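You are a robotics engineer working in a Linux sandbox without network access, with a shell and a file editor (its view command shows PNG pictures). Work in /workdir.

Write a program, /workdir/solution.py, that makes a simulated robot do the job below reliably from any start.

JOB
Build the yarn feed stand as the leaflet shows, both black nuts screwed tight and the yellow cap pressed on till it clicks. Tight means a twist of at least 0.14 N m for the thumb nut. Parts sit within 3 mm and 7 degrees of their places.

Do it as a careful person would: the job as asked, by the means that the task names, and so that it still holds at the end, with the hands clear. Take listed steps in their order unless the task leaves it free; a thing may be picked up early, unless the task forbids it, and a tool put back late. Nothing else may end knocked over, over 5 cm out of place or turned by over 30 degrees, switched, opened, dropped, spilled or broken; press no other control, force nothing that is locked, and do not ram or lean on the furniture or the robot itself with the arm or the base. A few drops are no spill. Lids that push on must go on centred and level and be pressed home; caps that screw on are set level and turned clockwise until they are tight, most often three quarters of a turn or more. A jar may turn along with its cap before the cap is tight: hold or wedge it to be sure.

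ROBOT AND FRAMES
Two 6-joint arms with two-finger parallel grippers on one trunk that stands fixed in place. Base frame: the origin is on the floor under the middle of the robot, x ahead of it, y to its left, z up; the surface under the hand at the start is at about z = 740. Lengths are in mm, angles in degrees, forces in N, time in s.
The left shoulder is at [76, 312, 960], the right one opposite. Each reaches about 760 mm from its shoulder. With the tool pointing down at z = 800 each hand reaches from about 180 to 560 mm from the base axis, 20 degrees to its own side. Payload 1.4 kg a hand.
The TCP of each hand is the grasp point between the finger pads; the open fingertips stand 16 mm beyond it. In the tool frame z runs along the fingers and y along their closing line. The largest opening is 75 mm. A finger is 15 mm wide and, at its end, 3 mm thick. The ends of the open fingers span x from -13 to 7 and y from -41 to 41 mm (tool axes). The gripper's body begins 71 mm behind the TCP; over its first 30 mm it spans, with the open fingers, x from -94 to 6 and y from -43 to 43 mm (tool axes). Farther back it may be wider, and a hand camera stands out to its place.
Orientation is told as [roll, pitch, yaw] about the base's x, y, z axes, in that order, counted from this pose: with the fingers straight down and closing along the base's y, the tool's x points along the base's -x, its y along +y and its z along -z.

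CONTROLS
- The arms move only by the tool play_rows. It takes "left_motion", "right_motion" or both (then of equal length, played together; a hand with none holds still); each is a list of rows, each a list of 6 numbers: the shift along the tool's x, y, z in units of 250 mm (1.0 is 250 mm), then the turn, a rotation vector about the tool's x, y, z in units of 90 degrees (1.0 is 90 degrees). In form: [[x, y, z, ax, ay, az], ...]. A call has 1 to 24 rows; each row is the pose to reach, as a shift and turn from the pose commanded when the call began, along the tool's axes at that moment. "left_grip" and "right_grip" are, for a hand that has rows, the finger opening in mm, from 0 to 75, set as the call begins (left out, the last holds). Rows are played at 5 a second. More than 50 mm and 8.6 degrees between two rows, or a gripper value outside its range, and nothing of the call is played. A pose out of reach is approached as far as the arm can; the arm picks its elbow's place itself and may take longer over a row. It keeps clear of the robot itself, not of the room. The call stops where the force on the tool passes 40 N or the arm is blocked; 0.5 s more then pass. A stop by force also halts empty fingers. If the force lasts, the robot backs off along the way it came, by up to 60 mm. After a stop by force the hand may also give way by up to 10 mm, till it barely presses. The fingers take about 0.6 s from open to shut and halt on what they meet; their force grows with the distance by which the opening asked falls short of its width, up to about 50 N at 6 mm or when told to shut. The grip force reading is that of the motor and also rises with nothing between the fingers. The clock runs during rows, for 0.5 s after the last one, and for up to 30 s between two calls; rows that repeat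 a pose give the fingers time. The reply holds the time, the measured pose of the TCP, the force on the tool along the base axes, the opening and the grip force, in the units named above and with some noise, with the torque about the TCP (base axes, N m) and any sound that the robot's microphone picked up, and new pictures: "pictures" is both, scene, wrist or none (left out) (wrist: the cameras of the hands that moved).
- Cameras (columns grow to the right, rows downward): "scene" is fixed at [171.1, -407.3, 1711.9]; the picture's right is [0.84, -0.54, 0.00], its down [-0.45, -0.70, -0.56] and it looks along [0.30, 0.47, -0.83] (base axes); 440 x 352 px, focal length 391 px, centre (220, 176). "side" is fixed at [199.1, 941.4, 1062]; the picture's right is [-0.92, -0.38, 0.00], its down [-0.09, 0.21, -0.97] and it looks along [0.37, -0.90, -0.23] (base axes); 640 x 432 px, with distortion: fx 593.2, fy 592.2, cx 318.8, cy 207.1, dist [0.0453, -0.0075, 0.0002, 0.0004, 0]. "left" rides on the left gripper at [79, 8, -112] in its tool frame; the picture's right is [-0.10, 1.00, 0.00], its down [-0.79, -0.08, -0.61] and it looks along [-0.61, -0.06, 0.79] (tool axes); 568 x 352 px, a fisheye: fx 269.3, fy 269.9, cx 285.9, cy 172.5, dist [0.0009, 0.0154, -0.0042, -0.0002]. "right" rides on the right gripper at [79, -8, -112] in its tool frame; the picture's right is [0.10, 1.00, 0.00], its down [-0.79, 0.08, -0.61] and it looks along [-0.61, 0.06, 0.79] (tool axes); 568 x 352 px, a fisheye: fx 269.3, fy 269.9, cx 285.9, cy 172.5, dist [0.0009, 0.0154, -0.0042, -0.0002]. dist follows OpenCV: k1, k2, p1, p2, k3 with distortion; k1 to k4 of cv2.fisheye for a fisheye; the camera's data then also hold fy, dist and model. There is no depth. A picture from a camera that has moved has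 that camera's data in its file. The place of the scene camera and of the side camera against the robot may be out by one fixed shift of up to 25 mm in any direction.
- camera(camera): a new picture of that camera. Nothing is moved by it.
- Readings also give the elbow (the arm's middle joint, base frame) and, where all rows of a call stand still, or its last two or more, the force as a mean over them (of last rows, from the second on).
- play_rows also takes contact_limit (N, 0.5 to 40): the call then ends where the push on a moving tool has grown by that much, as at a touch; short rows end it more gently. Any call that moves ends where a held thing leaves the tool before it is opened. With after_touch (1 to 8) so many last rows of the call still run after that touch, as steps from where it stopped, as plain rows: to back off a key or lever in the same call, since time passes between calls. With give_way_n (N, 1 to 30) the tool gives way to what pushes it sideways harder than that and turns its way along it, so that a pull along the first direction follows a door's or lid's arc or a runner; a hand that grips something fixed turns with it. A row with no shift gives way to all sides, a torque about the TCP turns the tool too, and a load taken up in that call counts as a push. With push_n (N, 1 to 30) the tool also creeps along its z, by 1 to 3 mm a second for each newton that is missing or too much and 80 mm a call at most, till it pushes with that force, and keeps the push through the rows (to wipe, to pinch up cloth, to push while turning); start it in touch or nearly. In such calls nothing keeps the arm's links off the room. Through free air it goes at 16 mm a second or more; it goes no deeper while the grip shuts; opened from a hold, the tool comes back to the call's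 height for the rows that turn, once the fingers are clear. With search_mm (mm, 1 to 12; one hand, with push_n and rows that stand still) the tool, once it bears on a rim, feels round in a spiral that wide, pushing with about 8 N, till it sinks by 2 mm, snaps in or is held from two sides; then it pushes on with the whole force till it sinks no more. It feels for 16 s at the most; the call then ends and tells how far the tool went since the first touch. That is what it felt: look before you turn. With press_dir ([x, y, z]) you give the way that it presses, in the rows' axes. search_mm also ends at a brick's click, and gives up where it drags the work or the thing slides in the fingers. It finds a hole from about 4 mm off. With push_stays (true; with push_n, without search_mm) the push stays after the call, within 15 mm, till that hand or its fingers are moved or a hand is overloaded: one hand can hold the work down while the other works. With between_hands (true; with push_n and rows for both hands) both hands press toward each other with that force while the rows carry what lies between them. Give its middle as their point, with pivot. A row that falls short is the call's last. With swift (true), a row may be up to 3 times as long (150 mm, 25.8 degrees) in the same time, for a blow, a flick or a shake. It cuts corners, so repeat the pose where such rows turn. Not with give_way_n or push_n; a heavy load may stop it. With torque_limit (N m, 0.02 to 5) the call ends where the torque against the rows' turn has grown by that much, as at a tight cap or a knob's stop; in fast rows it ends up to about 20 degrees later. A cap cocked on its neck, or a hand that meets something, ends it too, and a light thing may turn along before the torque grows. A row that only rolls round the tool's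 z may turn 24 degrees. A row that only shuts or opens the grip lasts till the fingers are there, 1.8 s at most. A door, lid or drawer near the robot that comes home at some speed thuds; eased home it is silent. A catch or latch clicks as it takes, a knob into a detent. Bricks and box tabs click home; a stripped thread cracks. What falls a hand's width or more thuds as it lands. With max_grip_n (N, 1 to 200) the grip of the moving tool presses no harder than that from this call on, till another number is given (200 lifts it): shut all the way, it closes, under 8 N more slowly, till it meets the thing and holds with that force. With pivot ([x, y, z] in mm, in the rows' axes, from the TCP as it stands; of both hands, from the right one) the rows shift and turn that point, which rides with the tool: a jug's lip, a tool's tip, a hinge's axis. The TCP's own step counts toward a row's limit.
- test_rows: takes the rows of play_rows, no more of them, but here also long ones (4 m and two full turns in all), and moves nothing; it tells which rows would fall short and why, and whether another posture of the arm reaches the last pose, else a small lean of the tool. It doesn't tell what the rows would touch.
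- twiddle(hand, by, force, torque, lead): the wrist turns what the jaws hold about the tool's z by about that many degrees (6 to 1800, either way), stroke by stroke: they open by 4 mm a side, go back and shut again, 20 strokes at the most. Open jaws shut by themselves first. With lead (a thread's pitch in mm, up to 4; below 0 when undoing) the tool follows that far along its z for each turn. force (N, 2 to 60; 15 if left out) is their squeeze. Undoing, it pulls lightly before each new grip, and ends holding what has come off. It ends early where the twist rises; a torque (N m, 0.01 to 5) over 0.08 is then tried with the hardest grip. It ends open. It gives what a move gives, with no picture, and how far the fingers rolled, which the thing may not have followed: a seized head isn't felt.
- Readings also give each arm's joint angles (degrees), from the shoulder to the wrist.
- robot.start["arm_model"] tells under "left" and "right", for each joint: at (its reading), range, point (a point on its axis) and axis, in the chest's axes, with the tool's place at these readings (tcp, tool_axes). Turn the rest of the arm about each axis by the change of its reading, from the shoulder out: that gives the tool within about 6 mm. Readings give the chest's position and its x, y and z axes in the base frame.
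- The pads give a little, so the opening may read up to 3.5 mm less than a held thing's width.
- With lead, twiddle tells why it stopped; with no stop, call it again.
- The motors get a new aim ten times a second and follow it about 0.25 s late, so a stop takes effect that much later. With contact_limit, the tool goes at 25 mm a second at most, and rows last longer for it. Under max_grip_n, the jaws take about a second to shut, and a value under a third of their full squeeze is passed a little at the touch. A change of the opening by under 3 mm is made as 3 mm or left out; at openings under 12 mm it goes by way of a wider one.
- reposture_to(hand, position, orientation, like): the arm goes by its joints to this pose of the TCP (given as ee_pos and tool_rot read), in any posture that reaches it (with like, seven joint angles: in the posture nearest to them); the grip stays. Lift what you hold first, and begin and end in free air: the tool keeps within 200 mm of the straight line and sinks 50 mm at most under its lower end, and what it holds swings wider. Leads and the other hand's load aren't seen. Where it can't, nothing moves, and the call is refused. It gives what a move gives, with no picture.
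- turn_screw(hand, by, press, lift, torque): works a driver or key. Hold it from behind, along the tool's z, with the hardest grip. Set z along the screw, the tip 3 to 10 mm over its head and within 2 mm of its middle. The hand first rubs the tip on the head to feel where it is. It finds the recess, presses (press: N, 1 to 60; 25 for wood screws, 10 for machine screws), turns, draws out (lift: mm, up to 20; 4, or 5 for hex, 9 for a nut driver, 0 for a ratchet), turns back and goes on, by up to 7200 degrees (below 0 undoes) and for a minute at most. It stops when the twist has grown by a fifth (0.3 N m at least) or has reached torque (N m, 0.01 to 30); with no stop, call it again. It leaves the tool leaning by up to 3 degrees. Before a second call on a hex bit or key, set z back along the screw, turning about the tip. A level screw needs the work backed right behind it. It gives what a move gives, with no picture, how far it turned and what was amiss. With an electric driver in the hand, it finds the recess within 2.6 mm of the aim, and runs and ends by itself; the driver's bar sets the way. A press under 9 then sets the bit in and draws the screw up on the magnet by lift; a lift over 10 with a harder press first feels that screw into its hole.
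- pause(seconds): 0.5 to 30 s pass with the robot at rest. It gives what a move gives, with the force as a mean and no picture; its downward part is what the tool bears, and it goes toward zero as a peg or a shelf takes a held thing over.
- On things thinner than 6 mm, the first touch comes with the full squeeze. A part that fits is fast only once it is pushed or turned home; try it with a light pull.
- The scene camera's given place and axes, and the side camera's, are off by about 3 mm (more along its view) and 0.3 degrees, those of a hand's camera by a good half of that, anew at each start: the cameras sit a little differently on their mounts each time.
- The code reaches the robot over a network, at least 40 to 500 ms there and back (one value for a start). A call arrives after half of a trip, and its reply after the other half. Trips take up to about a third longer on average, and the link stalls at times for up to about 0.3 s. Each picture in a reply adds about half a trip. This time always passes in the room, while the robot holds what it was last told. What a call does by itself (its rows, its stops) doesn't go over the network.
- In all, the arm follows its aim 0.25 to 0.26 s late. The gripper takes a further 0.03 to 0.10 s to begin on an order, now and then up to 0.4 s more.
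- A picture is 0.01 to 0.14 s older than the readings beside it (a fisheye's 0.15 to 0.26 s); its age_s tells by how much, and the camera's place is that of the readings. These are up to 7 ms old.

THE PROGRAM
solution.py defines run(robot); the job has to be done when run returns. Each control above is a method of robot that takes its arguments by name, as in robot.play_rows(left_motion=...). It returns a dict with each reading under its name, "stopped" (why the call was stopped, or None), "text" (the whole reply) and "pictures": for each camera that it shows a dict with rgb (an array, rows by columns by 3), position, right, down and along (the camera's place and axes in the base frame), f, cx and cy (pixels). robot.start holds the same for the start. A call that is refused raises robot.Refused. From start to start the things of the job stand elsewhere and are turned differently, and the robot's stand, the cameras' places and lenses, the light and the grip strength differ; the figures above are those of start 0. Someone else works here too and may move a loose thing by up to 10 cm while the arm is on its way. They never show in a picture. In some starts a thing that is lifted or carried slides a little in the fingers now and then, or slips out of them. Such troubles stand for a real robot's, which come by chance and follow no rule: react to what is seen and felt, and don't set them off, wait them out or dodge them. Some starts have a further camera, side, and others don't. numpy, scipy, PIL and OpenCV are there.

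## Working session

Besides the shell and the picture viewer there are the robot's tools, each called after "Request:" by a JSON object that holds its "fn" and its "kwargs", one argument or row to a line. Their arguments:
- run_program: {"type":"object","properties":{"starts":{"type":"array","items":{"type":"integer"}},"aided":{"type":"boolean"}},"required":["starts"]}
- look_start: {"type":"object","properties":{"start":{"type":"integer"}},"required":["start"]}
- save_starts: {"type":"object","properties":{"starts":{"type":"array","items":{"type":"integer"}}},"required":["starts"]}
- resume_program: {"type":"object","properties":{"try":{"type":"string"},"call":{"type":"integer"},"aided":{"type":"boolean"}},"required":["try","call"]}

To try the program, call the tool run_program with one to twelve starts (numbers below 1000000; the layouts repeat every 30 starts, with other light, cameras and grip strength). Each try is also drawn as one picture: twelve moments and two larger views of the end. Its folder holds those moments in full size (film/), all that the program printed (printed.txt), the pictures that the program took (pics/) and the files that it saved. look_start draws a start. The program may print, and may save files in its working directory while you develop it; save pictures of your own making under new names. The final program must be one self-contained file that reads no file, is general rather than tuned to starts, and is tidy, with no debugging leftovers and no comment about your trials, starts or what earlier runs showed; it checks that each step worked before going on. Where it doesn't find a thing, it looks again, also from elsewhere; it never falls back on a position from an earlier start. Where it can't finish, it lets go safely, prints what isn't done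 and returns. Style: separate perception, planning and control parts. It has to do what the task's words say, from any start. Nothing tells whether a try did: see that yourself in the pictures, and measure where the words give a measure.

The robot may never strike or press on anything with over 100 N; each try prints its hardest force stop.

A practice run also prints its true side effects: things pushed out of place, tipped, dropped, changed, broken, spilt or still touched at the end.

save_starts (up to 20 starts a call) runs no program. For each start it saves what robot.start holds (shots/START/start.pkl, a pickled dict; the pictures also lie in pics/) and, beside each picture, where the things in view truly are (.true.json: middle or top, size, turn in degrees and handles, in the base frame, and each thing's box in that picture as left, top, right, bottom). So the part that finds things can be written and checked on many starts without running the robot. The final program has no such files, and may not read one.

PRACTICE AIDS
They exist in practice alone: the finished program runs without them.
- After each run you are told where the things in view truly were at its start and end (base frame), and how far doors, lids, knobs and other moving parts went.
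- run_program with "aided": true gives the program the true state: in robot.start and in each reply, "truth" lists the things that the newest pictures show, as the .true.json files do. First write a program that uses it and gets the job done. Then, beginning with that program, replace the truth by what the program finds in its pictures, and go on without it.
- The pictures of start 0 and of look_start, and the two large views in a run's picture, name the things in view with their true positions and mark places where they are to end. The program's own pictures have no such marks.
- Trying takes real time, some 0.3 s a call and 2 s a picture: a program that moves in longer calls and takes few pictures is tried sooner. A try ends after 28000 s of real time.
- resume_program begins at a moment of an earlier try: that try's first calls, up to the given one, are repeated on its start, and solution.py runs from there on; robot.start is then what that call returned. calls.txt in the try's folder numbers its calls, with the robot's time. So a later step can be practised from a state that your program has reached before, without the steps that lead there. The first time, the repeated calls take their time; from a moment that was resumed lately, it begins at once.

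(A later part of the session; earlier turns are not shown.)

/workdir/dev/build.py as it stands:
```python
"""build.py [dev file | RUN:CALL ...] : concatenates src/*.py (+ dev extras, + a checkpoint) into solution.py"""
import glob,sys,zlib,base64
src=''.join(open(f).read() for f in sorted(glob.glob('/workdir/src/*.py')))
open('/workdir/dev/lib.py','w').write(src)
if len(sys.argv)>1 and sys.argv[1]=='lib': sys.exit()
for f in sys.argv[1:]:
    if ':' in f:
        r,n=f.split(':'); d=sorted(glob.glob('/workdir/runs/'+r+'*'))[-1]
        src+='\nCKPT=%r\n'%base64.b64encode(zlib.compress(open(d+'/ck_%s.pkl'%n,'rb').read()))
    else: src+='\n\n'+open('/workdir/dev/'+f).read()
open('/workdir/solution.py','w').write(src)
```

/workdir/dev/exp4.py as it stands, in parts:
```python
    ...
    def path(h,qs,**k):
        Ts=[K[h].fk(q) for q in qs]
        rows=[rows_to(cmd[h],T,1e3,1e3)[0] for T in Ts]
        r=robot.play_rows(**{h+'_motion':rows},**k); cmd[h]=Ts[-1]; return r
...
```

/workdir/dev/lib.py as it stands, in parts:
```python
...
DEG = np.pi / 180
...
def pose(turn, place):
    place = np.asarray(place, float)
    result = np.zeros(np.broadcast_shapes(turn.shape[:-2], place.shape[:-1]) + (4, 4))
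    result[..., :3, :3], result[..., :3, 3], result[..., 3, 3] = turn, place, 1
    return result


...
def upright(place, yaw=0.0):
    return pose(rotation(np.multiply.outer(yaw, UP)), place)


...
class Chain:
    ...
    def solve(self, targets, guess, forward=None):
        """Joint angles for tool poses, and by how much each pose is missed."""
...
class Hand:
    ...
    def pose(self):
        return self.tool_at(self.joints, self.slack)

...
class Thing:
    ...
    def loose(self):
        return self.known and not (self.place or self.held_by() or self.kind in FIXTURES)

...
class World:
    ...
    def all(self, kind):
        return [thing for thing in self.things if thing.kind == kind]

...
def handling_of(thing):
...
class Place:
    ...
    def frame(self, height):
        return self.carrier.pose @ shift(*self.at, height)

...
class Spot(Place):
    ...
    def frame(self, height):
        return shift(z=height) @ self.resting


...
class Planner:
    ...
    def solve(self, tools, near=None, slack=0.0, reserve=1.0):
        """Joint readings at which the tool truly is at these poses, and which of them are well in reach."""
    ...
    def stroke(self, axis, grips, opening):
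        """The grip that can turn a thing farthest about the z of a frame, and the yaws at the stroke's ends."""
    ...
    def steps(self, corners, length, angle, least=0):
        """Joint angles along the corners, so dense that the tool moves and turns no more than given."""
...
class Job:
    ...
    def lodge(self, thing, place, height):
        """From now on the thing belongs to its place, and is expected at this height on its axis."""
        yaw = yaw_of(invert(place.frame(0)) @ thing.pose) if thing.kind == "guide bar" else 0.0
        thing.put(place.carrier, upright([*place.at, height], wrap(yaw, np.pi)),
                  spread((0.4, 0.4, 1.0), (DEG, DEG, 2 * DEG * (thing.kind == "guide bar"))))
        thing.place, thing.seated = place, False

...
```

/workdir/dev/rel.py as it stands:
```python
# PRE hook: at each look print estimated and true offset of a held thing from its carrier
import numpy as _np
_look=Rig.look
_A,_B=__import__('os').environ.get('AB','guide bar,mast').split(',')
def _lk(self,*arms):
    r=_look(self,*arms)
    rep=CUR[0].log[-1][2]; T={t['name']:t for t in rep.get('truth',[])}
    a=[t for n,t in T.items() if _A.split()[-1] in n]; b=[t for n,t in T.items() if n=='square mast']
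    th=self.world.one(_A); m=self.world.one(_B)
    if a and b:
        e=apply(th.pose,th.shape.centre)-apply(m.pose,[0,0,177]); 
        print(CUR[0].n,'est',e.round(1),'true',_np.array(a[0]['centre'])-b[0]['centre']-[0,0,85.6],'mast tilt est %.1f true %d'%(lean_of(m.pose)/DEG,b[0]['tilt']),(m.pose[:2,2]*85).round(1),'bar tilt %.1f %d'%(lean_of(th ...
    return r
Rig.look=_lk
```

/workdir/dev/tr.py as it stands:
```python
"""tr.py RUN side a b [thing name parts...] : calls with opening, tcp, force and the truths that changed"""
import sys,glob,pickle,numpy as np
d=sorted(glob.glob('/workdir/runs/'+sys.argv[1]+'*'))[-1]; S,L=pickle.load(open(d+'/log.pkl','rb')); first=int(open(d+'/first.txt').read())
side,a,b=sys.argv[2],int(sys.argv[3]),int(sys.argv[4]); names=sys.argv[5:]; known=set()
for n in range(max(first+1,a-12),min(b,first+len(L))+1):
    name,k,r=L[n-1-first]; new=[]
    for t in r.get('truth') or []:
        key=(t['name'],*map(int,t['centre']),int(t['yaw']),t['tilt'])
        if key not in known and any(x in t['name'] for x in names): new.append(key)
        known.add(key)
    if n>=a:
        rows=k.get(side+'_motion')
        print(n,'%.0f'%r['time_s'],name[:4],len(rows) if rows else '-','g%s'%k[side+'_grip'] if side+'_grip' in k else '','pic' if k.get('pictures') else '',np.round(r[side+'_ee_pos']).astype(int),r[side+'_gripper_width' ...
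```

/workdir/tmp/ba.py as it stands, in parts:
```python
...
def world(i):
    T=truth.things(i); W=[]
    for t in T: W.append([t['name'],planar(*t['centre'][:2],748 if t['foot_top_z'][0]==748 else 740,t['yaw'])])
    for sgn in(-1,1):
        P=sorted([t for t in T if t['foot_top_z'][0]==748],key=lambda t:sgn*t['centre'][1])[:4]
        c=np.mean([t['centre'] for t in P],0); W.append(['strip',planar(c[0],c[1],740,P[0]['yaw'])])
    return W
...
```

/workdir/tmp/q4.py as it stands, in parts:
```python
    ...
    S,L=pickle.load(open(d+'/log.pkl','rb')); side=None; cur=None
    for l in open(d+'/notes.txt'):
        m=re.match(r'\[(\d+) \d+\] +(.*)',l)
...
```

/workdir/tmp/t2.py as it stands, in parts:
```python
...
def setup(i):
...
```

```bash
cd /workdir && (PRE="$(cat dev/rel.py)" python3 dev/ov.py 022_start63 496 531@284,200,300 542@284,200,300 582 | grep -v share) ; cp tmp/m.png tmp/m63.png;  (PRE="$(cat dev/rel.py)" python3 dev/ov.py 022_start64 526 559 585 620 | grep -v share)
```

```text
500 est [ -49.7  394.7 -185.2] true [ -37.   393.  -184.6] mast tilt est 0.6 true 0 [ 0.8 -0.6] bar tilt 0.0 0 yaw -8.7 -9 True None
502 est [ -49.7  394.7 -185.2] true [ -37.   393.  -184.6] mast tilt est 0.6 true 0 [ 0.8 -0.6] bar tilt 0.0 0 yaw -8.7 -9 True None
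504 est [ -49.7  394.7 -185.2] true [ -37.   393.  -184.6] mast tilt est 0.6 true 0 [ 0.8 -0.6] bar tilt 0.0 0 yaw -8.7 -9 True None
507 est [ -49.1  394.  -185.2] true [ -36.   393.  -184.6] mast tilt est 0.6 true 0 [ 0.8 -0.6] bar tilt 0.1 0 yaw -9.2 -10 True None
514 est [-190.4  126.    23.1] true [-186.   132.    22.4] mast tilt est 0.6 true 0 [ 0.7 -0.4] bar tilt 1.2 0 yaw -39.5 -40 True None
516 est [-190.4  125.7   23.1] true [-186.   132.    22.4] mast tilt est 0.6 true 0 [ 0.7 -0.4] bar tilt 1.1 0 yaw -39.6 -40 True None
518 est [-190.4  125.5   23.3] true [-186.   132.    22.4] mast tilt est 0.5 true 0 [ 0.7 -0.4] bar tilt 1.0 0 yaw -39.6 -40 True None
521 est [-190.8  125.5   23.5] true [-186.   132.    22.4] mast tilt est 0.5 true 0 [ 0.7 -0.4] bar tilt 1.3 0 yaw -39.6 -40 True None
525 est [-191.5  126.2   23. ] true [-187.   132.    21.4] mast tilt est 0.5 true 0 [ 0.7 -0.3] bar tilt 0.7 1 yaw -39.4 -40 True True
529 est [-4.7  1.8 33.2] true [-5.   1.  33.4] mast tilt est 0.5 true 0 [ 0.6 -0.3] bar tilt 0.3 1 yaw -1.0 -2 True True
531 est [-2.4 -1.9 12.4] true [-1.  -3.  12.4] mast tilt est 1.1 true 0 [ 1.6 -0.2] bar tilt 1.1 2 yaw -0.2 0 True True
536 est [2.8 0.1 6.9] true [ 2.  -3.   6.4] mast tilt est 0.5 true 0 [ 0.6 -0.6] bar tilt 2.8 4 yaw -0.3 0 True True
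542 est [ 1.7 -1.9 12.2] true [ 1.  -5.  13.4] mast tilt est 0.4 true 0 [ 0.5 -0.4] bar tilt 1.7 3 yaw 0.0 0 True True
547 est [ 1.  -1.9 12.3] true [ 0.  -5.  13.4] mast tilt est 0.4 true 0 [ 0.5 -0.3] bar tilt 1.7 3 yaw -0.0 1 True True
553 est [ 0.9 -2.  12.2] true [ 1.  -4.  13.4] mast tilt est 0.4 true 0 [ 0.5 -0.3] bar tilt 1.7 2 yaw 0.1 1 True True
558 est [ 0.2 -1.3  8.7] true [ 0.  -2.   9.4] mast tilt est 0.4 true 0 [ 0.5 -0.3] bar tilt 2.3 3 yaw -0.2 1 True True
566 est [-0.6 -0.3  1.7] true [-2.   0.   2.4] mast tilt est 0.9 true 1 [1.  0.8] bar tilt 3.5 0 yaw 0.5 0 True True
573 est [-1.1  2.6  1.4] true [-2.   3.   2.4] mast tilt est 0.7 true 1 [0.5 1. ] bar tilt 0.4 3 yaw 0.9 1 True True
582 est [  0.3  -0.3 -10.9] true [  0.    0.  -10.6] mast tilt est 0.6 true 0 [0.9 0.2] bar tilt 0.4 3 yaw 0.1 1 True True
529 est [   1.7  395.9 -185.9] true [  11.   394.  -184.6] mast tilt est 0.2 true 0 [0.3 0.1] bar tilt 0.0 0 yaw -14.9 -15 True None
531 est [   1.8  395.9 -185.9] true [  11.   394.  -184.6] mast tilt est 0.2 true 0 [0.3 0.1] bar tilt 0.0 0 yaw -14.9 -15 True None
533 est [   1.8  395.9 -185.9] true [  11.   394.  -184.6] mast tilt est 0.2 true 0 [0.3 0.1] bar tilt 0.0 0 yaw -14.9 -15 True None
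535 est [   1.8  395.9 -185.9] true [  11.   394.  -184.6] mast tilt est 0.2 true 0 [0.3 0.1] bar tilt 0.0 0 yaw -14.9 -15 True None
538 est [   1.9  395.7 -185.9] true [  12.   394.  -184.6] mast tilt est 0.2 true 0 [0.3 0.1] bar tilt 0.0 0 yaw -15.4 -15 True None
545 est [-104.6  138.8   17. ] true [-102.   141.    16.4] mast tilt est 0.2 true 0 [0.3 0.1] bar tilt 0.8 0 yaw 26.2 26 True None
547 est [-104.8  138.8   17.3] true [-102.   141.    16.4] mast tilt est 0.2 true 0 [0.3 0.1] bar tilt 1.4 0 yaw 26.2 26 True None
549 est [-104.9  138.7   17.5] true [-102.   141.    16.4] mast tilt est 0.2 true 0 [0.3 0.1] bar tilt 2.1 0 yaw 26.2 26 True None
553 est [-106.1  139.5    5. ] true [-102.   140.     2.4] mast tilt est 0.3 true 0 [0.4 0.1] bar tilt 4.8 3 yaw 26.1 26 True True
557 est [-2.7 -5.5 24.6] true [-2.  -6.  24.4] mast tilt est 0.3 true 0 [0.5 0. ] bar tilt 2.3 2 yaw -2.0 -1 True True
559 est [ 1.4 -2.   3.7] true [ 2.  -2.   3.4] mast tilt est 0.3 true 0 [0.4 0.1] bar tilt 2.9 2 yaw 0.1 1 True True
564 est [0.9 0.4 3.4] true [2.  0.  4.4] mast tilt est 0.2 true 0 [ 0.3 -0. ] bar tilt 2.9 2 yaw -0.1 1 True True
570 est [-0.9 -2.9 12.4] true [ 1.  -2.  12.4] mast tilt est 1.5 true 1 [1.3 1.8] bar tilt 1.1 1 yaw 0.0 1 True True
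578 est [ 1.3 -0.3  3. ] true [ 2.  -1.   2.4] mast tilt est 0.3 true 0 [-0.2  0.3] bar tilt 0.9 2 yaw -0.8 0 True True
585 est [ 1.3 -0.9  3.1] true [ 2.  -3.   3.4] mast tilt est 0.7 true 1 [ 0.5 -0.9] bar tilt 1.3 2 yaw -0.5 0 True True
592 est [1.1 0.2 3. ] true [ 1.  -1.   2.4] mast tilt est 0.6 true 1 [-0.5  0.7] bar tilt 1.4 2 yaw 0.3 1 True True
599 est [1.1 0.  2.9] true [ 0.  -2.   2.4] mast tilt est 0.5 true 1 [-0.8 -0.1] bar tilt 1.8 3 yaw -0.8 -1 True True
guide bar: the bar does not go over the tenon
608 est [-1.8 -6.8 23.9] true [-5.  -7.  25.4] mast tilt est 0.5 true 0 [-0.8 -0.2] bar tilt 3.0 2 yaw -1.8 -1 True False
610 est [-3.3 -1.8 11.2] true [-4.   0.  12.4] mast tilt est 0.9 true 1 [0.9 1.1] bar tilt 0.9 1 yaw -0.2 0 True True
620 est [  0.7  -0.2 -10.7] true [  0.    1.  -10.6] mast tilt est 0.7 true 1 [0.7 0.9] bar tilt 0.6 2 yaw -0.4 0 True True
```

```bash
cd /workdir && python3 dev/ov.py 022_start63 496 531 542
```

```text
531 right base share 0.89 0.85 len 275 sur 4 moved [-0. -0.  0.  0.  0.  0.]
531 right red cone share 0.89 1.00 len 362 sur 2 moved [ 0.  0. -0.  0. -0. -0.]
531 right cone seat share 0.70 0.84 len 120 sur 6 moved [-0.  0.  0. -0.  0.  0.]
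531 left guide bar share 0.90 0.62 len 391 sur 2 moved [-0.2 -0.3  0.2 -0.1 -0.3 -0.2]
531 right guide bar share 0.76 0.27 len 320 sur 5 moved [-0.4  0.4 -0.2  0.3  0.1  0.1]
531 right wax ring share 0.97 0.74 len 152 sur 2 moved [ 0. -0.  0.  0. -0. -0.]
531 right tension disc share 0.91 0.54 len 159 sur 2 moved [ 0. -0.  0.  0. -0. -0.]
531 right thumb nut share 0.67 0.72 len 203 sur 3 moved [ 0. -0.  0.  0. -0. -0.]
531 right brass weight share 0.85 0.68 len 129 sur 6 moved [-0. -0.  0.  0. -0. -0.]
531 right mast share 0.83 0.50 len 637 sur 9 moved [ 0.   0.   0.3 -1.   0.   0.1]
542 right base share 0.91 0.89 len 302 sur 2 moved [ 0. -0. -0.  0.  0. -0.]
542 right red cone share 0.84 0.99 len 351 sur 1 moved [ 0. -0. -0.  0. -0. -0.]
542 right cone seat share 0.73 0.92 len 120 sur 5 moved [-0.  0.  0. -0.  0.  0.]
542 left guide bar share 0.89 0.82 len 311 sur 6 moved [ 0.2  0.6 -0.2 -0.   0.   0.3]
542 right guide bar share 0.70 0.24 len 318 sur 5 moved [-0.4 -0.6  0.1  0.  -0.1 -0.3]
542 right wax ring share 0.92 0.73 len 153 sur 1 moved [ 0. -0.  0.  0. -0. -0.]
542 right tension disc share 0.94 0.56 len 157 sur 2 moved [ 0. -0.  0.  0. -0. -0.]
542 right thumb nut share 0.70 0.74 len 201 sur 4 moved [ 0. -0. -0.  0. -0. -0.]
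542 right brass weight share 0.93 0.66 len 128 sur 5 moved [-0. -0.  0.  0. -0. -0.]
542 right mast share 0.81 0.50 len 657 sur 4 moved [ 0.1 -0.1  0.1 -0.2  0.1  0.2]
```

View /workdir/tmp/m.png

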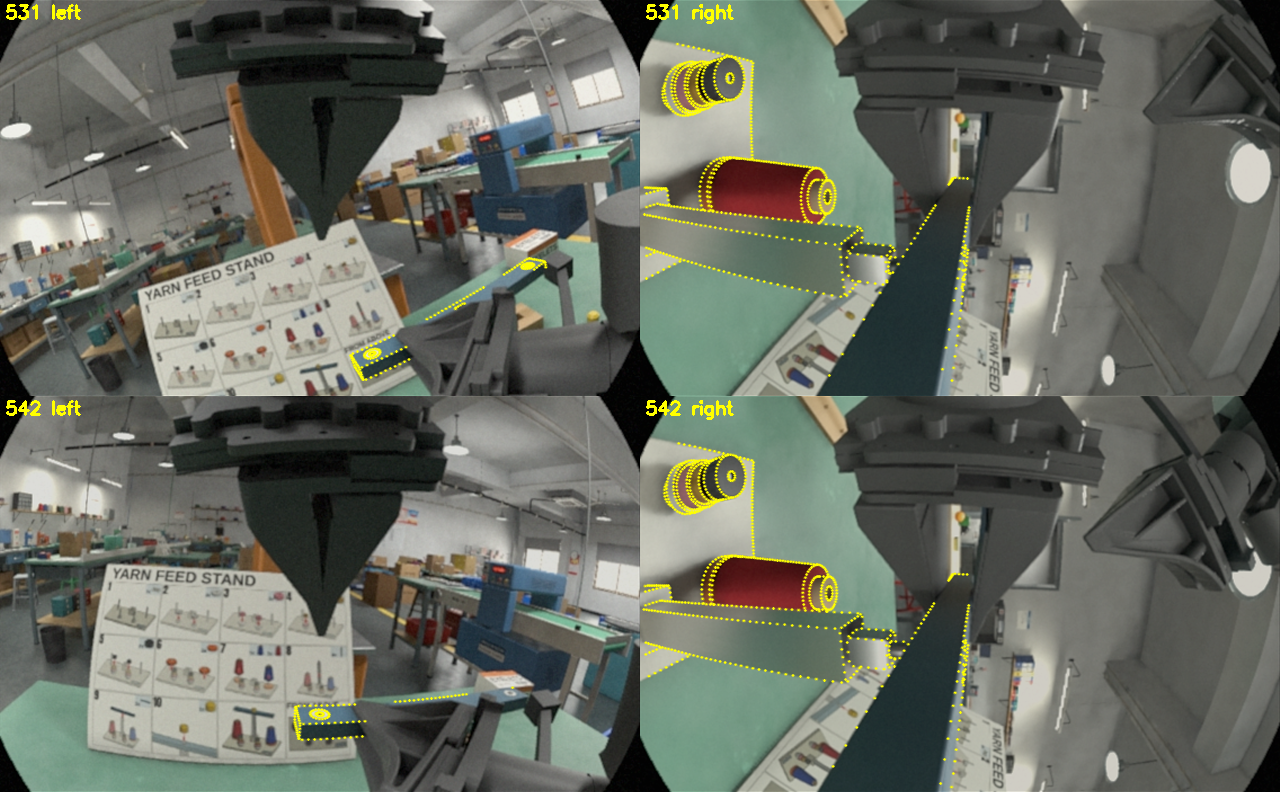

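```bash
cd /workdir && grep -H -B4 -A3 "STOPPED" runs/02[12]*/notes.txt | grep -v "start47\|start55" | cut -c1-190 | sed 's/runs\///; s/notes.txt//' | head -70; grep -h STOPPED runs/*/notes.txt | sed 's/^\[[^]]*\]//' | cut -c1-60 | sort | uniq -c | sort -rn | head
```

```text
021_start49/-[392 966] take cone seat [ 2.96 -0.4   1.99]
021_start49/-[394 971] take cone seat [-1.12 -1.02 -0.73]
021_start49/-[397 978] shifted left blue cone [-3.1  2.5  2.   0.2 -0.2  0. ] 0.61 17 -> 0.89 19
021_start49/-[397 978]   shut True 52.1 [ 3.24  0.01 16.51]
021_start49/:[401 987] STOPPED stopped in row 7 (left hand): the held thing left the tool; the comman
021_start49/-[403 988] TROUBLE cone seat the left arm did not finish a move: stopped in row 7 (left hand): the held thing left the tool; the commanded pose is now the measured 
021_start49/-[404 990] LOST cone seat [516. 211. 911.]
021_start49/-[405 991] search ['cone seat'] [516.21 210.86 740.  ]
--
021_start52/-[566 1416]   press 20 [-1.7 -1.9 21.9] [ 0.01 -0.03  0.03]
021_start52/-[567 1417]   press 22 [-2.3 -2.2 22.5] [-0.01 -0.05  0.02]
021_start52/-[568 1419]   press 24 [-4.4 -1.6 25. ] [ 0.04 -0.05  0.02]
021_start52/-[569 1420]   press 26 [-2.8 -1.9 26.7] [ 0.04 -0.07  0.  ]
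021_start52/:[570 1422] STOPPED stopped in row 2 (right hand): the arm was blocked; the commanded pose
021_start52/-[572 1423]   press 28 [1.1 0.5 1.5] [-0.03  0.04  0.  ]
021_start52/-[574 1426] HEARD thud
021_start52/-[576 1429] shifted left guide bar [ 1.9 -2.  -1.7  1.2  1.8  1.2] 0.25 24 -> 0.87 12
--
--
--
--
--
022_start64/-[118 256] checkpoint brass weight right
022_start64/-[118 256] plan right brass weight 10
022_start64/-[123 269] take brass weight [0.75 0.88 0.8 ]
022_start64/-[126 275]   shut True 24.6 [ 2.61  0.23 16.28]
022_start64/:[127 277] STOPPED stopped in row 6 (right hand): the held thing left the tool; the comma
022_start64/-[129 278] TROUBLE the right arm did not finish a move: stopped in row 6 (right hand): the held thing left the tool; the commanded pose is now the measured one
022_start64/-[131 281] LOST brass weight [ 377. -319.  768.]
022_start64/-[131 281] search ['brass weight'] [ 376.5  -319.27  740.  ]
--
022_start65/-[414 1049]   shut True 52.6 [ 4.4   0.07 15.13]
022_start65/-[419 1062] held cone seat True True [ 3.92 -0.06 16.2 ] 52.6 0.39
022_start65/-[421 1068] held cone seat True True [ 4.07 -0.12 16.16] 52.6 0.25
022_start65/-[422 1073]    land [ 0.7  -0.47] 7.2 7.2 [-4.  -1.9 -0.9]
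022_start65/:[423 1076] STOPPED stopped in row 6 (right hand): the held thing left the tool; the comma
022_start65/-[425 1078] TROUBLE the right arm did not finish a move: stopped in row 6 (right hand): the held thing left the tool; the commanded pose is now the measured one
022_start65/:[441 1112] STOPPED stopped in row 6 (right hand): the held thing left the tool; the comma
022_start65/-[443 1114] TROUBLE the right arm did not finish a move: stopped in row 6 (right hand): the held thing left the tool; the commanded pose is now the measured one
022_start65/-[445 1117] LOST cone seat [ 450. -115.  945.]
022_start65/-[445 1117] search ['cone seat'] [ 450.44 -115.24  740.  ]
     91  STOPPED stopped in row 5 (right hand): the torque grew by t
     53  STOPPED stopped in row 5 (left hand): the torque grew by th
     47  STOPPED stopped in row 4 (right hand): the torque grew by t
     45  STOPPED stopped in row 4 (left hand): the torque grew by th
     13  STOPPED stopped in row 6 (right hand): the torque grew by t
     10  STOPPED stopped in row 6 (left hand): the torque grew by th
     10  STOPPED stopped in row 3 (right hand): the torque grew by t
      9  STOPPED stopped in row 3 (left hand): the torque grew by th
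      4  STOPPED stopped in row 7 (left hand): the torque grew by th
      4  STOPPED stopped in row 4 (right hand): the arm was blocked;
```

```bash
cd /workdir && cp -r src tmp/src_v5 && python3 dev/tr.py 022_start65 right 419 445 seat base | cut -c1-230; python3 dev/tr.py 022_start64 right 124 135 brass | cut -c1-230;  python3 dev/tr.py 021_start49 left 397 410 seat | cut -c1-230
```

```text
419 1062 play 2  pic [537 -57 865] 52.6 [0 0 0]   ('cone seat', 538, -60, 849, -91, 2)
420 1067 play 13   [538 -58 846] 52.6 [-2  0 -1]   ('cone seat', 539, -62, 829, -93, 1)
421 1068 play 2  pic [538 -58 846] 52.6 [-1 -1  0]  
422 1073 play 14   [539 -57 833] 52.5 [-4 -2 -1]   ('cone seat', 540, -61, 817, -92, 3)
423 1076 play 6   [540 -55 822] 28.2 [-1  0  0] 6 (right hand): the held thing left the tool;  ('cone seat', 540, -60, 759, -97, 0)
424 1077 repo -   [540 -55 822] 7.8 [2 1 0]  
425 1078 repo -   [540 -55 822] 7.8 [0 1 0]  
426 1079 play -   [540 -55 822] 7.8 [1 1 0]  
427 1080 play 3   [540 -55 822] 7.8 [0 1 0]  
428 1083 play 7   [540 -56 824] 7.8 [ -4  -2 -14]  
429 1084 play 5   [536 -58 825] 7.8 [ -1   0 -18]   ('feed stand base', 503, 29, 779, -91, 0) ('cone seat', 539, 118, 759, -96, 0) ('cone seat', 536, -62, 759, -98, 0)
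430 1086 play 4   [529 -61 827] 7.7 [ -2   0 -19]   ('feed stand base', 498, 27, 779, -93, 0) ('cone seat', 538, 114, 759, -98, 0) ('cone seat', 528, -65, 760, -101, 0)
431 1089 play 9   [527 -62 825] 7.7 [ -5  -2 -15]   ('feed stand base', 498, 26, 779, -94, 0) ('cone seat', 528, -65, 759, -101, 0)
432 1091 play 5   [515 -67 826] 7.7 [ -6  -3 -20]   ('feed stand base', 491, 23, 779, -97, 0) ('cone seat', 536, 108, 759, -102, 0) ('cone seat', 514, -70, 760, -105, 0)
433 1093 play 6   [517 -66 828] 7.7 [  1   2 -20]   ('cone seat', 513, -70, 760, -105, 0)
434 1095 play 10   [513 -67 825] 7.7 [ -6  -3 -15]   ('cone seat', 513, -70, 759, -105, 0)
435 1097 play 5   [503 -70 827] 7.7 [ -7  -3 -21]   ('feed stand base', 484, 21, 779, -100, 0) ('cone seat', 534, 103, 759, -105, 0) ('cone seat', 502, -74, 760, -108, 0)
436 1099 play 7   [510 -68 830] 7.7 [ -5  -1 -21]   ('feed stand base', 487, 22, 780, -99, 0) ('cone seat', 536, 105, 760, -104, 0) ('cone seat', 507, -72, 761, -106, 0)
437 1102 play 10   [507 -68 826] 7.7 [ -5  -2 -13]   ('feed stand base', 487, 22, 779, -99, 0) ('cone seat', 536, 105, 759, -104, 0) ('cone seat', 507, -72, 759, -106, 0)
438 1104 play 5   [498 -71 828] 7.7 [ -8  -4 -22]   ('feed stand base', 482, 20, 780, -102, 0) ('cone seat', 534, 102, 760, -106, 0) ('cone seat', 497, -75, 760, -109, 0)
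439 1106 play 7   [508 -68 833] 7.7 [ -7  -3 -22]   ('feed stand base', 486, 22, 781, -100, 1) ('cone seat', 535, 105, 760, -104, 1) ('cone seat', 505, -73, 763, -107, 1)
440 1110 play -   [509 -68 834] 7.7 [ -7  -2 -22]   ('cone seat', 506, -73, 763, -107, 1)
441 1112 play 13   [466 -98 966] 0.5 [-1  0  1] 6 (right hand): the held thing left the tool;  ('feed stand base', 460, 16, 779, -111, 0) ('cone seat', 525, 88, 759, -116, 0) ('cone seat', 460, -80, 759, -119, 0)
442 1113 repo -   [466 -98 966] 0.5 [ 0  0 -1]  
443 1114 repo -   [466 -98 966] 0.5 [0 1 0]  
444 1115 play -   [466 -98 966] 0.5 [ 0 -1 -1]  
445 1117 play 3   [466 -98 966] 0.5 [1 0 1]  
124 272 play 10   [ 382 -328  764] 41.4 [-3  0  8]  
125 274 play 2 g0.0  [ 382 -328  764] 24.6 [-1  0  7]   ('brass weight', 382, -327, 753, -88, 0)
126 275 play 2  pic [ 382 -328  764] 24.6 [-2  0  8]  
127 277 play 6   [ 383 -328  785] 14.7 [ 1  1 -1] 6 (right hand): the held thing left the tool;  ('brass weight', 381, -330, 753, -89, 0)
128 278 repo -   [ 383 -328  785] 0.0 [0 0 0]  
129 278 repo -   [ 383 -328  785] 0.0 [1 0 1]  
130 280 play -   [ 383 -328  785] 0.0 [0 0 0]  
131 281 play 3   [ 383 -328  785] 0.0 [0 0 0]  
132 283 play 7 g0.0  [ 339 -293  925] 0.0 [1 1 0]  
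133 284 play 2  pic [ 339 -293  925] 0.0 [2 1 2]  
134 286 play 6 g41.8  [ 371 -330  806] 41.9 [0 0 1]  
135 287 play 2  pic [ 371 -330  806] 41.9 [1 0 2]  
397 978 play 2  pic [562 213 756] 52.1 [0 0 4]  
398 980 play 7   [558 215 771] 52.1 [ 0  0 -2]   ('cone seat', 558, 214, 758, -89, 1)
399 982 play 4   [566 213 782] 52.1 [ 3 -1 -1]   ('cone seat', 567, 213, 769, -89, 1)
400 984 play 5   [564 214 780] 52.1 [-4  1  0]   ('cone seat', 565, 213, 769, -89, 1)
401 987 play 16   [506 203 929] 24.5 [ 4 -1  0] 7 (left hand): the held thing left the tool;   ('cone seat', 541, 223, 745, -94, 0)
402 988 repo -   [506 203 928] 3.8 [0 0 1]  
403 988 repo -   [506 203 928] 0.0 [0 0 0]  
404 990 play 3   [506 203 928] 0.0 [-1  0  0]  
405 991 play -   [506 203 928] 0.0 [ 0  0 -1]  
406 994 play 7 g0.0  [522 310 919] 0.0 [4 0 0]  
407 995 play 2  pic [522 310 919] 0.0 [4 0 0]  
408 998 play 8 g75.0  [532 222 810] 74.9 [-4  1  0]  
409 999 play 2  pic [532 222 810] 74.9 [-4  0  0]  
410 1003 play 13   [543 222 761] 74.9 [2 0 0]   ('cone seat', 494, 258, 745, -93, 0)
```

```bash
cd /workdir && python3 dev/build.py lib && cat tmp/t2.py | head -40; cat > tmp/t_stroke.py <<'E'
import os,sys
os.environ['OMP_NUM_THREADS']=os.environ['OPENBLAS_NUM_THREADS']='1'
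sys.path.insert(0,'/workdir/dev'); sys.path.insert(0,'/workdir/tmp')
from lib import *
from t2 import setup
np.set_printoptions(precision=1,suppress=True,linewidth=220)
for i in map(int,sys.argv[1:]):
    j=setup(i)
    for n,(kind,side,place,fit) in enumerate(j.steps[:8]):
        c=[t for t in j.world.all(kind) if t.loose()]
        th=max(c,key=lambda t:t.pose[1,3]*j.arms[side].plan.outward)
        j.lodge(th,place,place.rest)
        if n>=6:
            P=j.arms[side].plan; h=handling_of(th); axis=place.frame(place.rest)
            g,a,b=P.stroke(axis,h.grips,h.opening)
            q=P.solve(axis@upright([0,0,0],np.linspace(a,b,19))@g)[0]/DEG
            print(i,side,axis[:2,3],'tilt %.0f len %.0f'%(np.arccos(-g[2,2])/DEG,(a-b)/DEG),'j3',q[:,2].min().round(),'j4',q[:,3].max().round(),'j5',q[:,4].min().round(),q[:,4].max().round(),'j6',np.abs(q[:,5]).max().round())
E
python3 tmp/t_stroke.py $(seq 0 29)
```

```text
"""offline planning over all layouts from the truths"""
import sys,pickle,json,glob,time
sys.path.insert(0,'/workdir/dev')
from lib import *
np.set_printoptions(precision=2,suppress=True,linewidth=200)
def truths(i):
    out={}
    for f in glob.glob(f'/workdir/shots/{i}/pics/*.true.json'):
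        for t in json.load(open(f))['things']: out[(t['name'],tuple(t['centre']))]=t
    return list(out.values())
class R: pass
def setup(i):
    r=R(); r.start=pickle.load(open(f'/workdir/shots/{i}/start.pkl','rb')); j=Job(r); w=j.world
    for t in truths(i):
        k={'feed stand base':'base','square mast':'mast','mast cap':'cap'}.get(t['name'],t['name'])
        if k=='yarn cone': k='red cone' if t['centre'][1]<0 else 'blue cone'
        th=[x for x in w.all(k) if not x.known]
        if th: th[0].put(None,upright([*t['centre'][:2],t['foot_top_z'][0]],t['yaw']*DEG),spread(.1,0))
    m=w.one('mast')
    if m.known: w.one('block').put(None,m.pose@shift(z=-6),spread(.1,0))
    return j
def hold(arm,thing,grip):
    q=arm.plan.solve(shift(z=30)@thing.pose@grip)[0]; arm.hand.joints=q
    thing.put(arm.hand,invert(grip),spread(.1,0))
if __name__=='__main__':
  for i in map(int,sys.argv[1:]) if sys.argv[1:] else range(30):
    j=setup(i); w=j.world; out=[]; t0=time.time()
    for kind,side,place,fit in j.steps:
        c=[t for t in w.all(kind) if t.loose()]
        if not c: out.append('no '+kind); continue
        th=max(c,key=lambda t:t.pose[1,3]*j.arms[side].plan.outward); arm=j.arms[side]; h=handling_of(th)
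        for a in j.arms.values(): a.hand.joints=a.plan.home()
        if kind in('thumb nut','mast','guide bar','cap','red cone'):
            g,cost=arm.plan.grasp(th,h,None if kind=='guide bar' else place)
            s='%s %.1f t%d'%(kind.split()[-1],cost,round(np.arccos(-g[2,2])/DEG))
            if kind=='thumb nut':
                hold(arm,th,g)
                try: _,a,b=arm.plan.stroke(place.frame(place.mouth),[g],h.opening); s+=' %d'%round((a-b)/DEG)
                except Trouble: s+=' X'
                th.put(place.carrier,shift(*place.at,place.rest),spread(.1,0)); th.fitted=True
0 left [453.5  71.3] tilt 0 len 200 j3 50.0 j4 69.0 j5 90.0 90.0 j6 94.0
0 right [455.1 -18.7] tilt 5 len 200 j3 44.0 j4 68.0 j5 85.0 95.0 j6 97.0
1 left [452.9  71.4] tilt 0 len 200 j3 51.0 j4 69.0 j5 90.0 90.0 j6 94.0
1 right [449.8 -18.6] tilt 5 len 200 j3 47.0 j4 66.0 j5 85.0 95.0 j6 97.0
2 left [465.3  75. ] tilt 0 len 200 j3 44.0 j4 72.0 j5 90.0 90.0 j6 94.0
2 right [465.3 -15. ] tilt 5 len 200 j3 33.0 j4 73.0 j5 85.0 95.0 j6 97.0
3 left [477.7  79. ] tilt 0 len 200 j3 36.0 j4 76.0 j5 90.0 90.0 j6 95.0
3 right [473.  -10.9] tilt 10 len 200 j3 46.0 j4 73.0 j5 80.0 100.0 j6 99.0
4 left [457.8  67.6] tilt 0 len 200 j3 46.0 j4 71.0 j5 90.0 90.0 j6 94.0
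4 right [460.9 -22.4] tilt 5 len 200 j3 41.0 j4 69.0 j5 85.0 95.0 j6 97.0
5 left [465.3  75. ] tilt 0 len 200 j3 44.0 j4 72.0 j5 90.0 90.0 j6 94.0
5 right [465.3 -15. ] tilt 5 len 200 j3 33.0 j4 73.0 j5 85.0 95.0 j6 97.0
6 left [482.8  80.6] tilt 5 len 200 j3 50.0 j4 64.0 j5 85.0 95.0 j6 96.0
6 right [485.9  -9.4] tilt 10 len 180 j3 35.0 j4 76.0 j5 80.0 100.0 j6 88.0
7 left [453.9  76.4] tilt 0 len 200 j3 52.0 j4 68.0 j5 90.0 90.0 j6 94.0
7 right [450.8 -13.6] tilt 5 len 200 j3 44.0 j4 67.0 j5 85.0 95.0 j6 97.0
8 left [457.1  76.7] tilt 0 len 200 j3 50.0 j4 69.0 j5 90.0 90.0 j6 94.0
8 right [455.5 -13.3] tilt 5 len 200 j3 40.0 j4 69.0 j5 85.0 95.0 j6 97.0
9 left [449.  126.9] tilt 0 len 200 j3 67.0 j4 61.0 j5 90.0 90.0 j6 94.0
9 right [453.7  37. ] tilt 15 len 160 j3 37.0 j4 74.0 j5 75.0 105.0 j6 80.0
10 left [480.5  79.7] tilt 0 len 200 j3 33.0 j4 78.0 j5 90.0 90.0 j6 95.0
10 right [474.3 -10.1] tilt 10 len 200 j3 45.0 j4 73.0 j5 80.0 100.0 j6 99.0
11 left [461.3  67. ] tilt 0 len 200 j3 44.0 j4 72.0 j5 90.0 90.0 j6 94.0
11 right [461.3 -23. ] tilt 5 len 200 j3 42.0 j4 69.0 j5 85.0 95.0 j6 97.0
12 left [473.2  75.9] tilt 0 len 200 j3 38.0 j4 75.0 j5 90.0 90.0 j6 95.0
12 right [463.8 -13.6] tilt 5 len 200 j3 34.0 j4 72.0 j5 85.0 95.0 j6 97.0
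13 left [466.5  71.3] tilt 0 len 200 j3 42.0 j4 73.0 j5 90.0 90.0 j6 94.0
13 right [468.1 -18.7] tilt 5 len 200 j3 33.0 j4 73.0 j5 85.0 95.0 j6 97.0
14 left [465.3  75. ] tilt 0 len 200 j3 44.0 j4 72.0 j5 90.0 90.0 j6 94.0
14 right [465.3 -15. ] tilt 5 len 200 j3 33.0 j4 73.0 j5 85.0 95.0 j6 97.0
15 left [507.9  73.4] tilt 10 len 200 j3 48.0 j4 72.0 j5 80.0 100.0 j6 99.0
15 right [504.8 -16.6] tilt 20 len 140 j3 39.0 j4 69.0 j5 71.0 109.0 j6 71.0
16 left [479.5  76.7] tilt 0 len 200 j3 32.0 j4 78.0 j5 90.0 90.0 j6 95.0
16 right [473.3 -13.1] tilt 10 len 200 j3 47.0 j4 73.0 j5 80.0 100.0 j6 99.0
17 left [473.7  77. ] tilt 0 len 200 j3 38.0 j4 75.0 j5 90.0 90.0 j6 95.0
17 right [469.  -12.9] tilt 10 len 200 j3 49.0 j4 72.0 j5 80.0 100.0 j6 99.0
18 left [459.   70.9] tilt 0 len 200 j3 47.0 j4 71.0 j5 90.0 90.0 j6 94.0
18 right [463.7 -19. ] tilt 5 len 200 j3 38.0 j4 71.0 j5 85.0 95.0 j6 97.0
19 left [467.   75.9] tilt 0 len 200 j3 43.0 j4 72.0 j5 90.0 90.0 j6 94.0
19 right [471.7 -14. ] tilt 10 len 200 j3 48.0 j4 72.0 j5 80.0 100.0 j6 99.0
20 left [469.2  79.9] tilt 0 len 200 j3 43.0 j4 73.0 j5 90.0 90.0 j6 94.0
20 right [459.8  -9.6] tilt 5 len 200 j3 35.0 j4 72.0 j5 85.0 95.0 j6 97.0
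21 left [457.5  75.7] tilt 0 len 200 j3 50.0 j4 69.0 j5 90.0 90.0 j6 94.0
21 right [451.3 -14.1] tilt 5 len 200 j3 44.0 j4 67.0 j5 85.0 95.0 j6 97.0
22 left [464.1  71.8] tilt 0 len 200 j3 44.0 j4 72.0 j5 90.0 90.0 j6 94.0
22 right [475.1 -17.5] tilt 10 len 200 j3 48.0 j4 72.0 j5 80.0 100.0 j6 99.0
23 left [502.5  75.3] tilt 5 len 200 j3 32.0 j4 73.0 j5 85.0 95.0 j6 97.0
23 right [504.1 -14.7] tilt 20 len 140 j3 38.0 j4 69.0 j5 71.0 109.0 j6 71.0
24 left [466.8  79.6] tilt 0 len 200 j3 45.0 j4 72.0 j5 90.0 90.0 j6 94.0
24 right [469.9 -10.4] tilt 10 len 200 j3 48.0 j4 72.0 j5 80.0 100.0 j6 99.0
25 left [457.5  80.3] tilt 0 len 200 j3 51.0 j4 69.0 j5 90.0 90.0 j6 94.0
25 right [459.1  -9.7] tilt 5 len 200 j3 36.0 j4 71.0 j5 85.0 95.0 j6 97.0
26 left [501.5  75.7] tilt 5 len 200 j3 34.0 j4 73.0 j5 85.0 95.0 j6 97.0
26 right [495.3 -14.1] tilt 15 len 160 j3 34.0 j4 75.0 j5 75.0 105.0 j6 80.0
27 left [462.8  79.6] tilt 0 len 200 j3 48.0 j4 70.0 j5 90.0 90.0 j6 94.0
27 right [465.9 -10.4] tilt 5 len 200 j3 29.0 j4 75.0 j5 85.0 95.0 j6 97.0
28 left [472.3  72.1] tilt 0 len 200 j3 37.0 j4 76.0 j5 90.0 90.0 j6 95.0
28 right [478.5 -17.7] tilt 10 len 200 j3 45.0 j4 73.0 j5 80.0 100.0 j6 99.0
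29 left [470.5  70.3] tilt 0 len 200 j3 38.0 j4 75.0 j5 90.0 90.0 j6 95.0
29 right [472.1 -19.7] tilt 5 len 200 j3 29.0 j4 75.0 j5 85.0 95.0 j6 97.0
```

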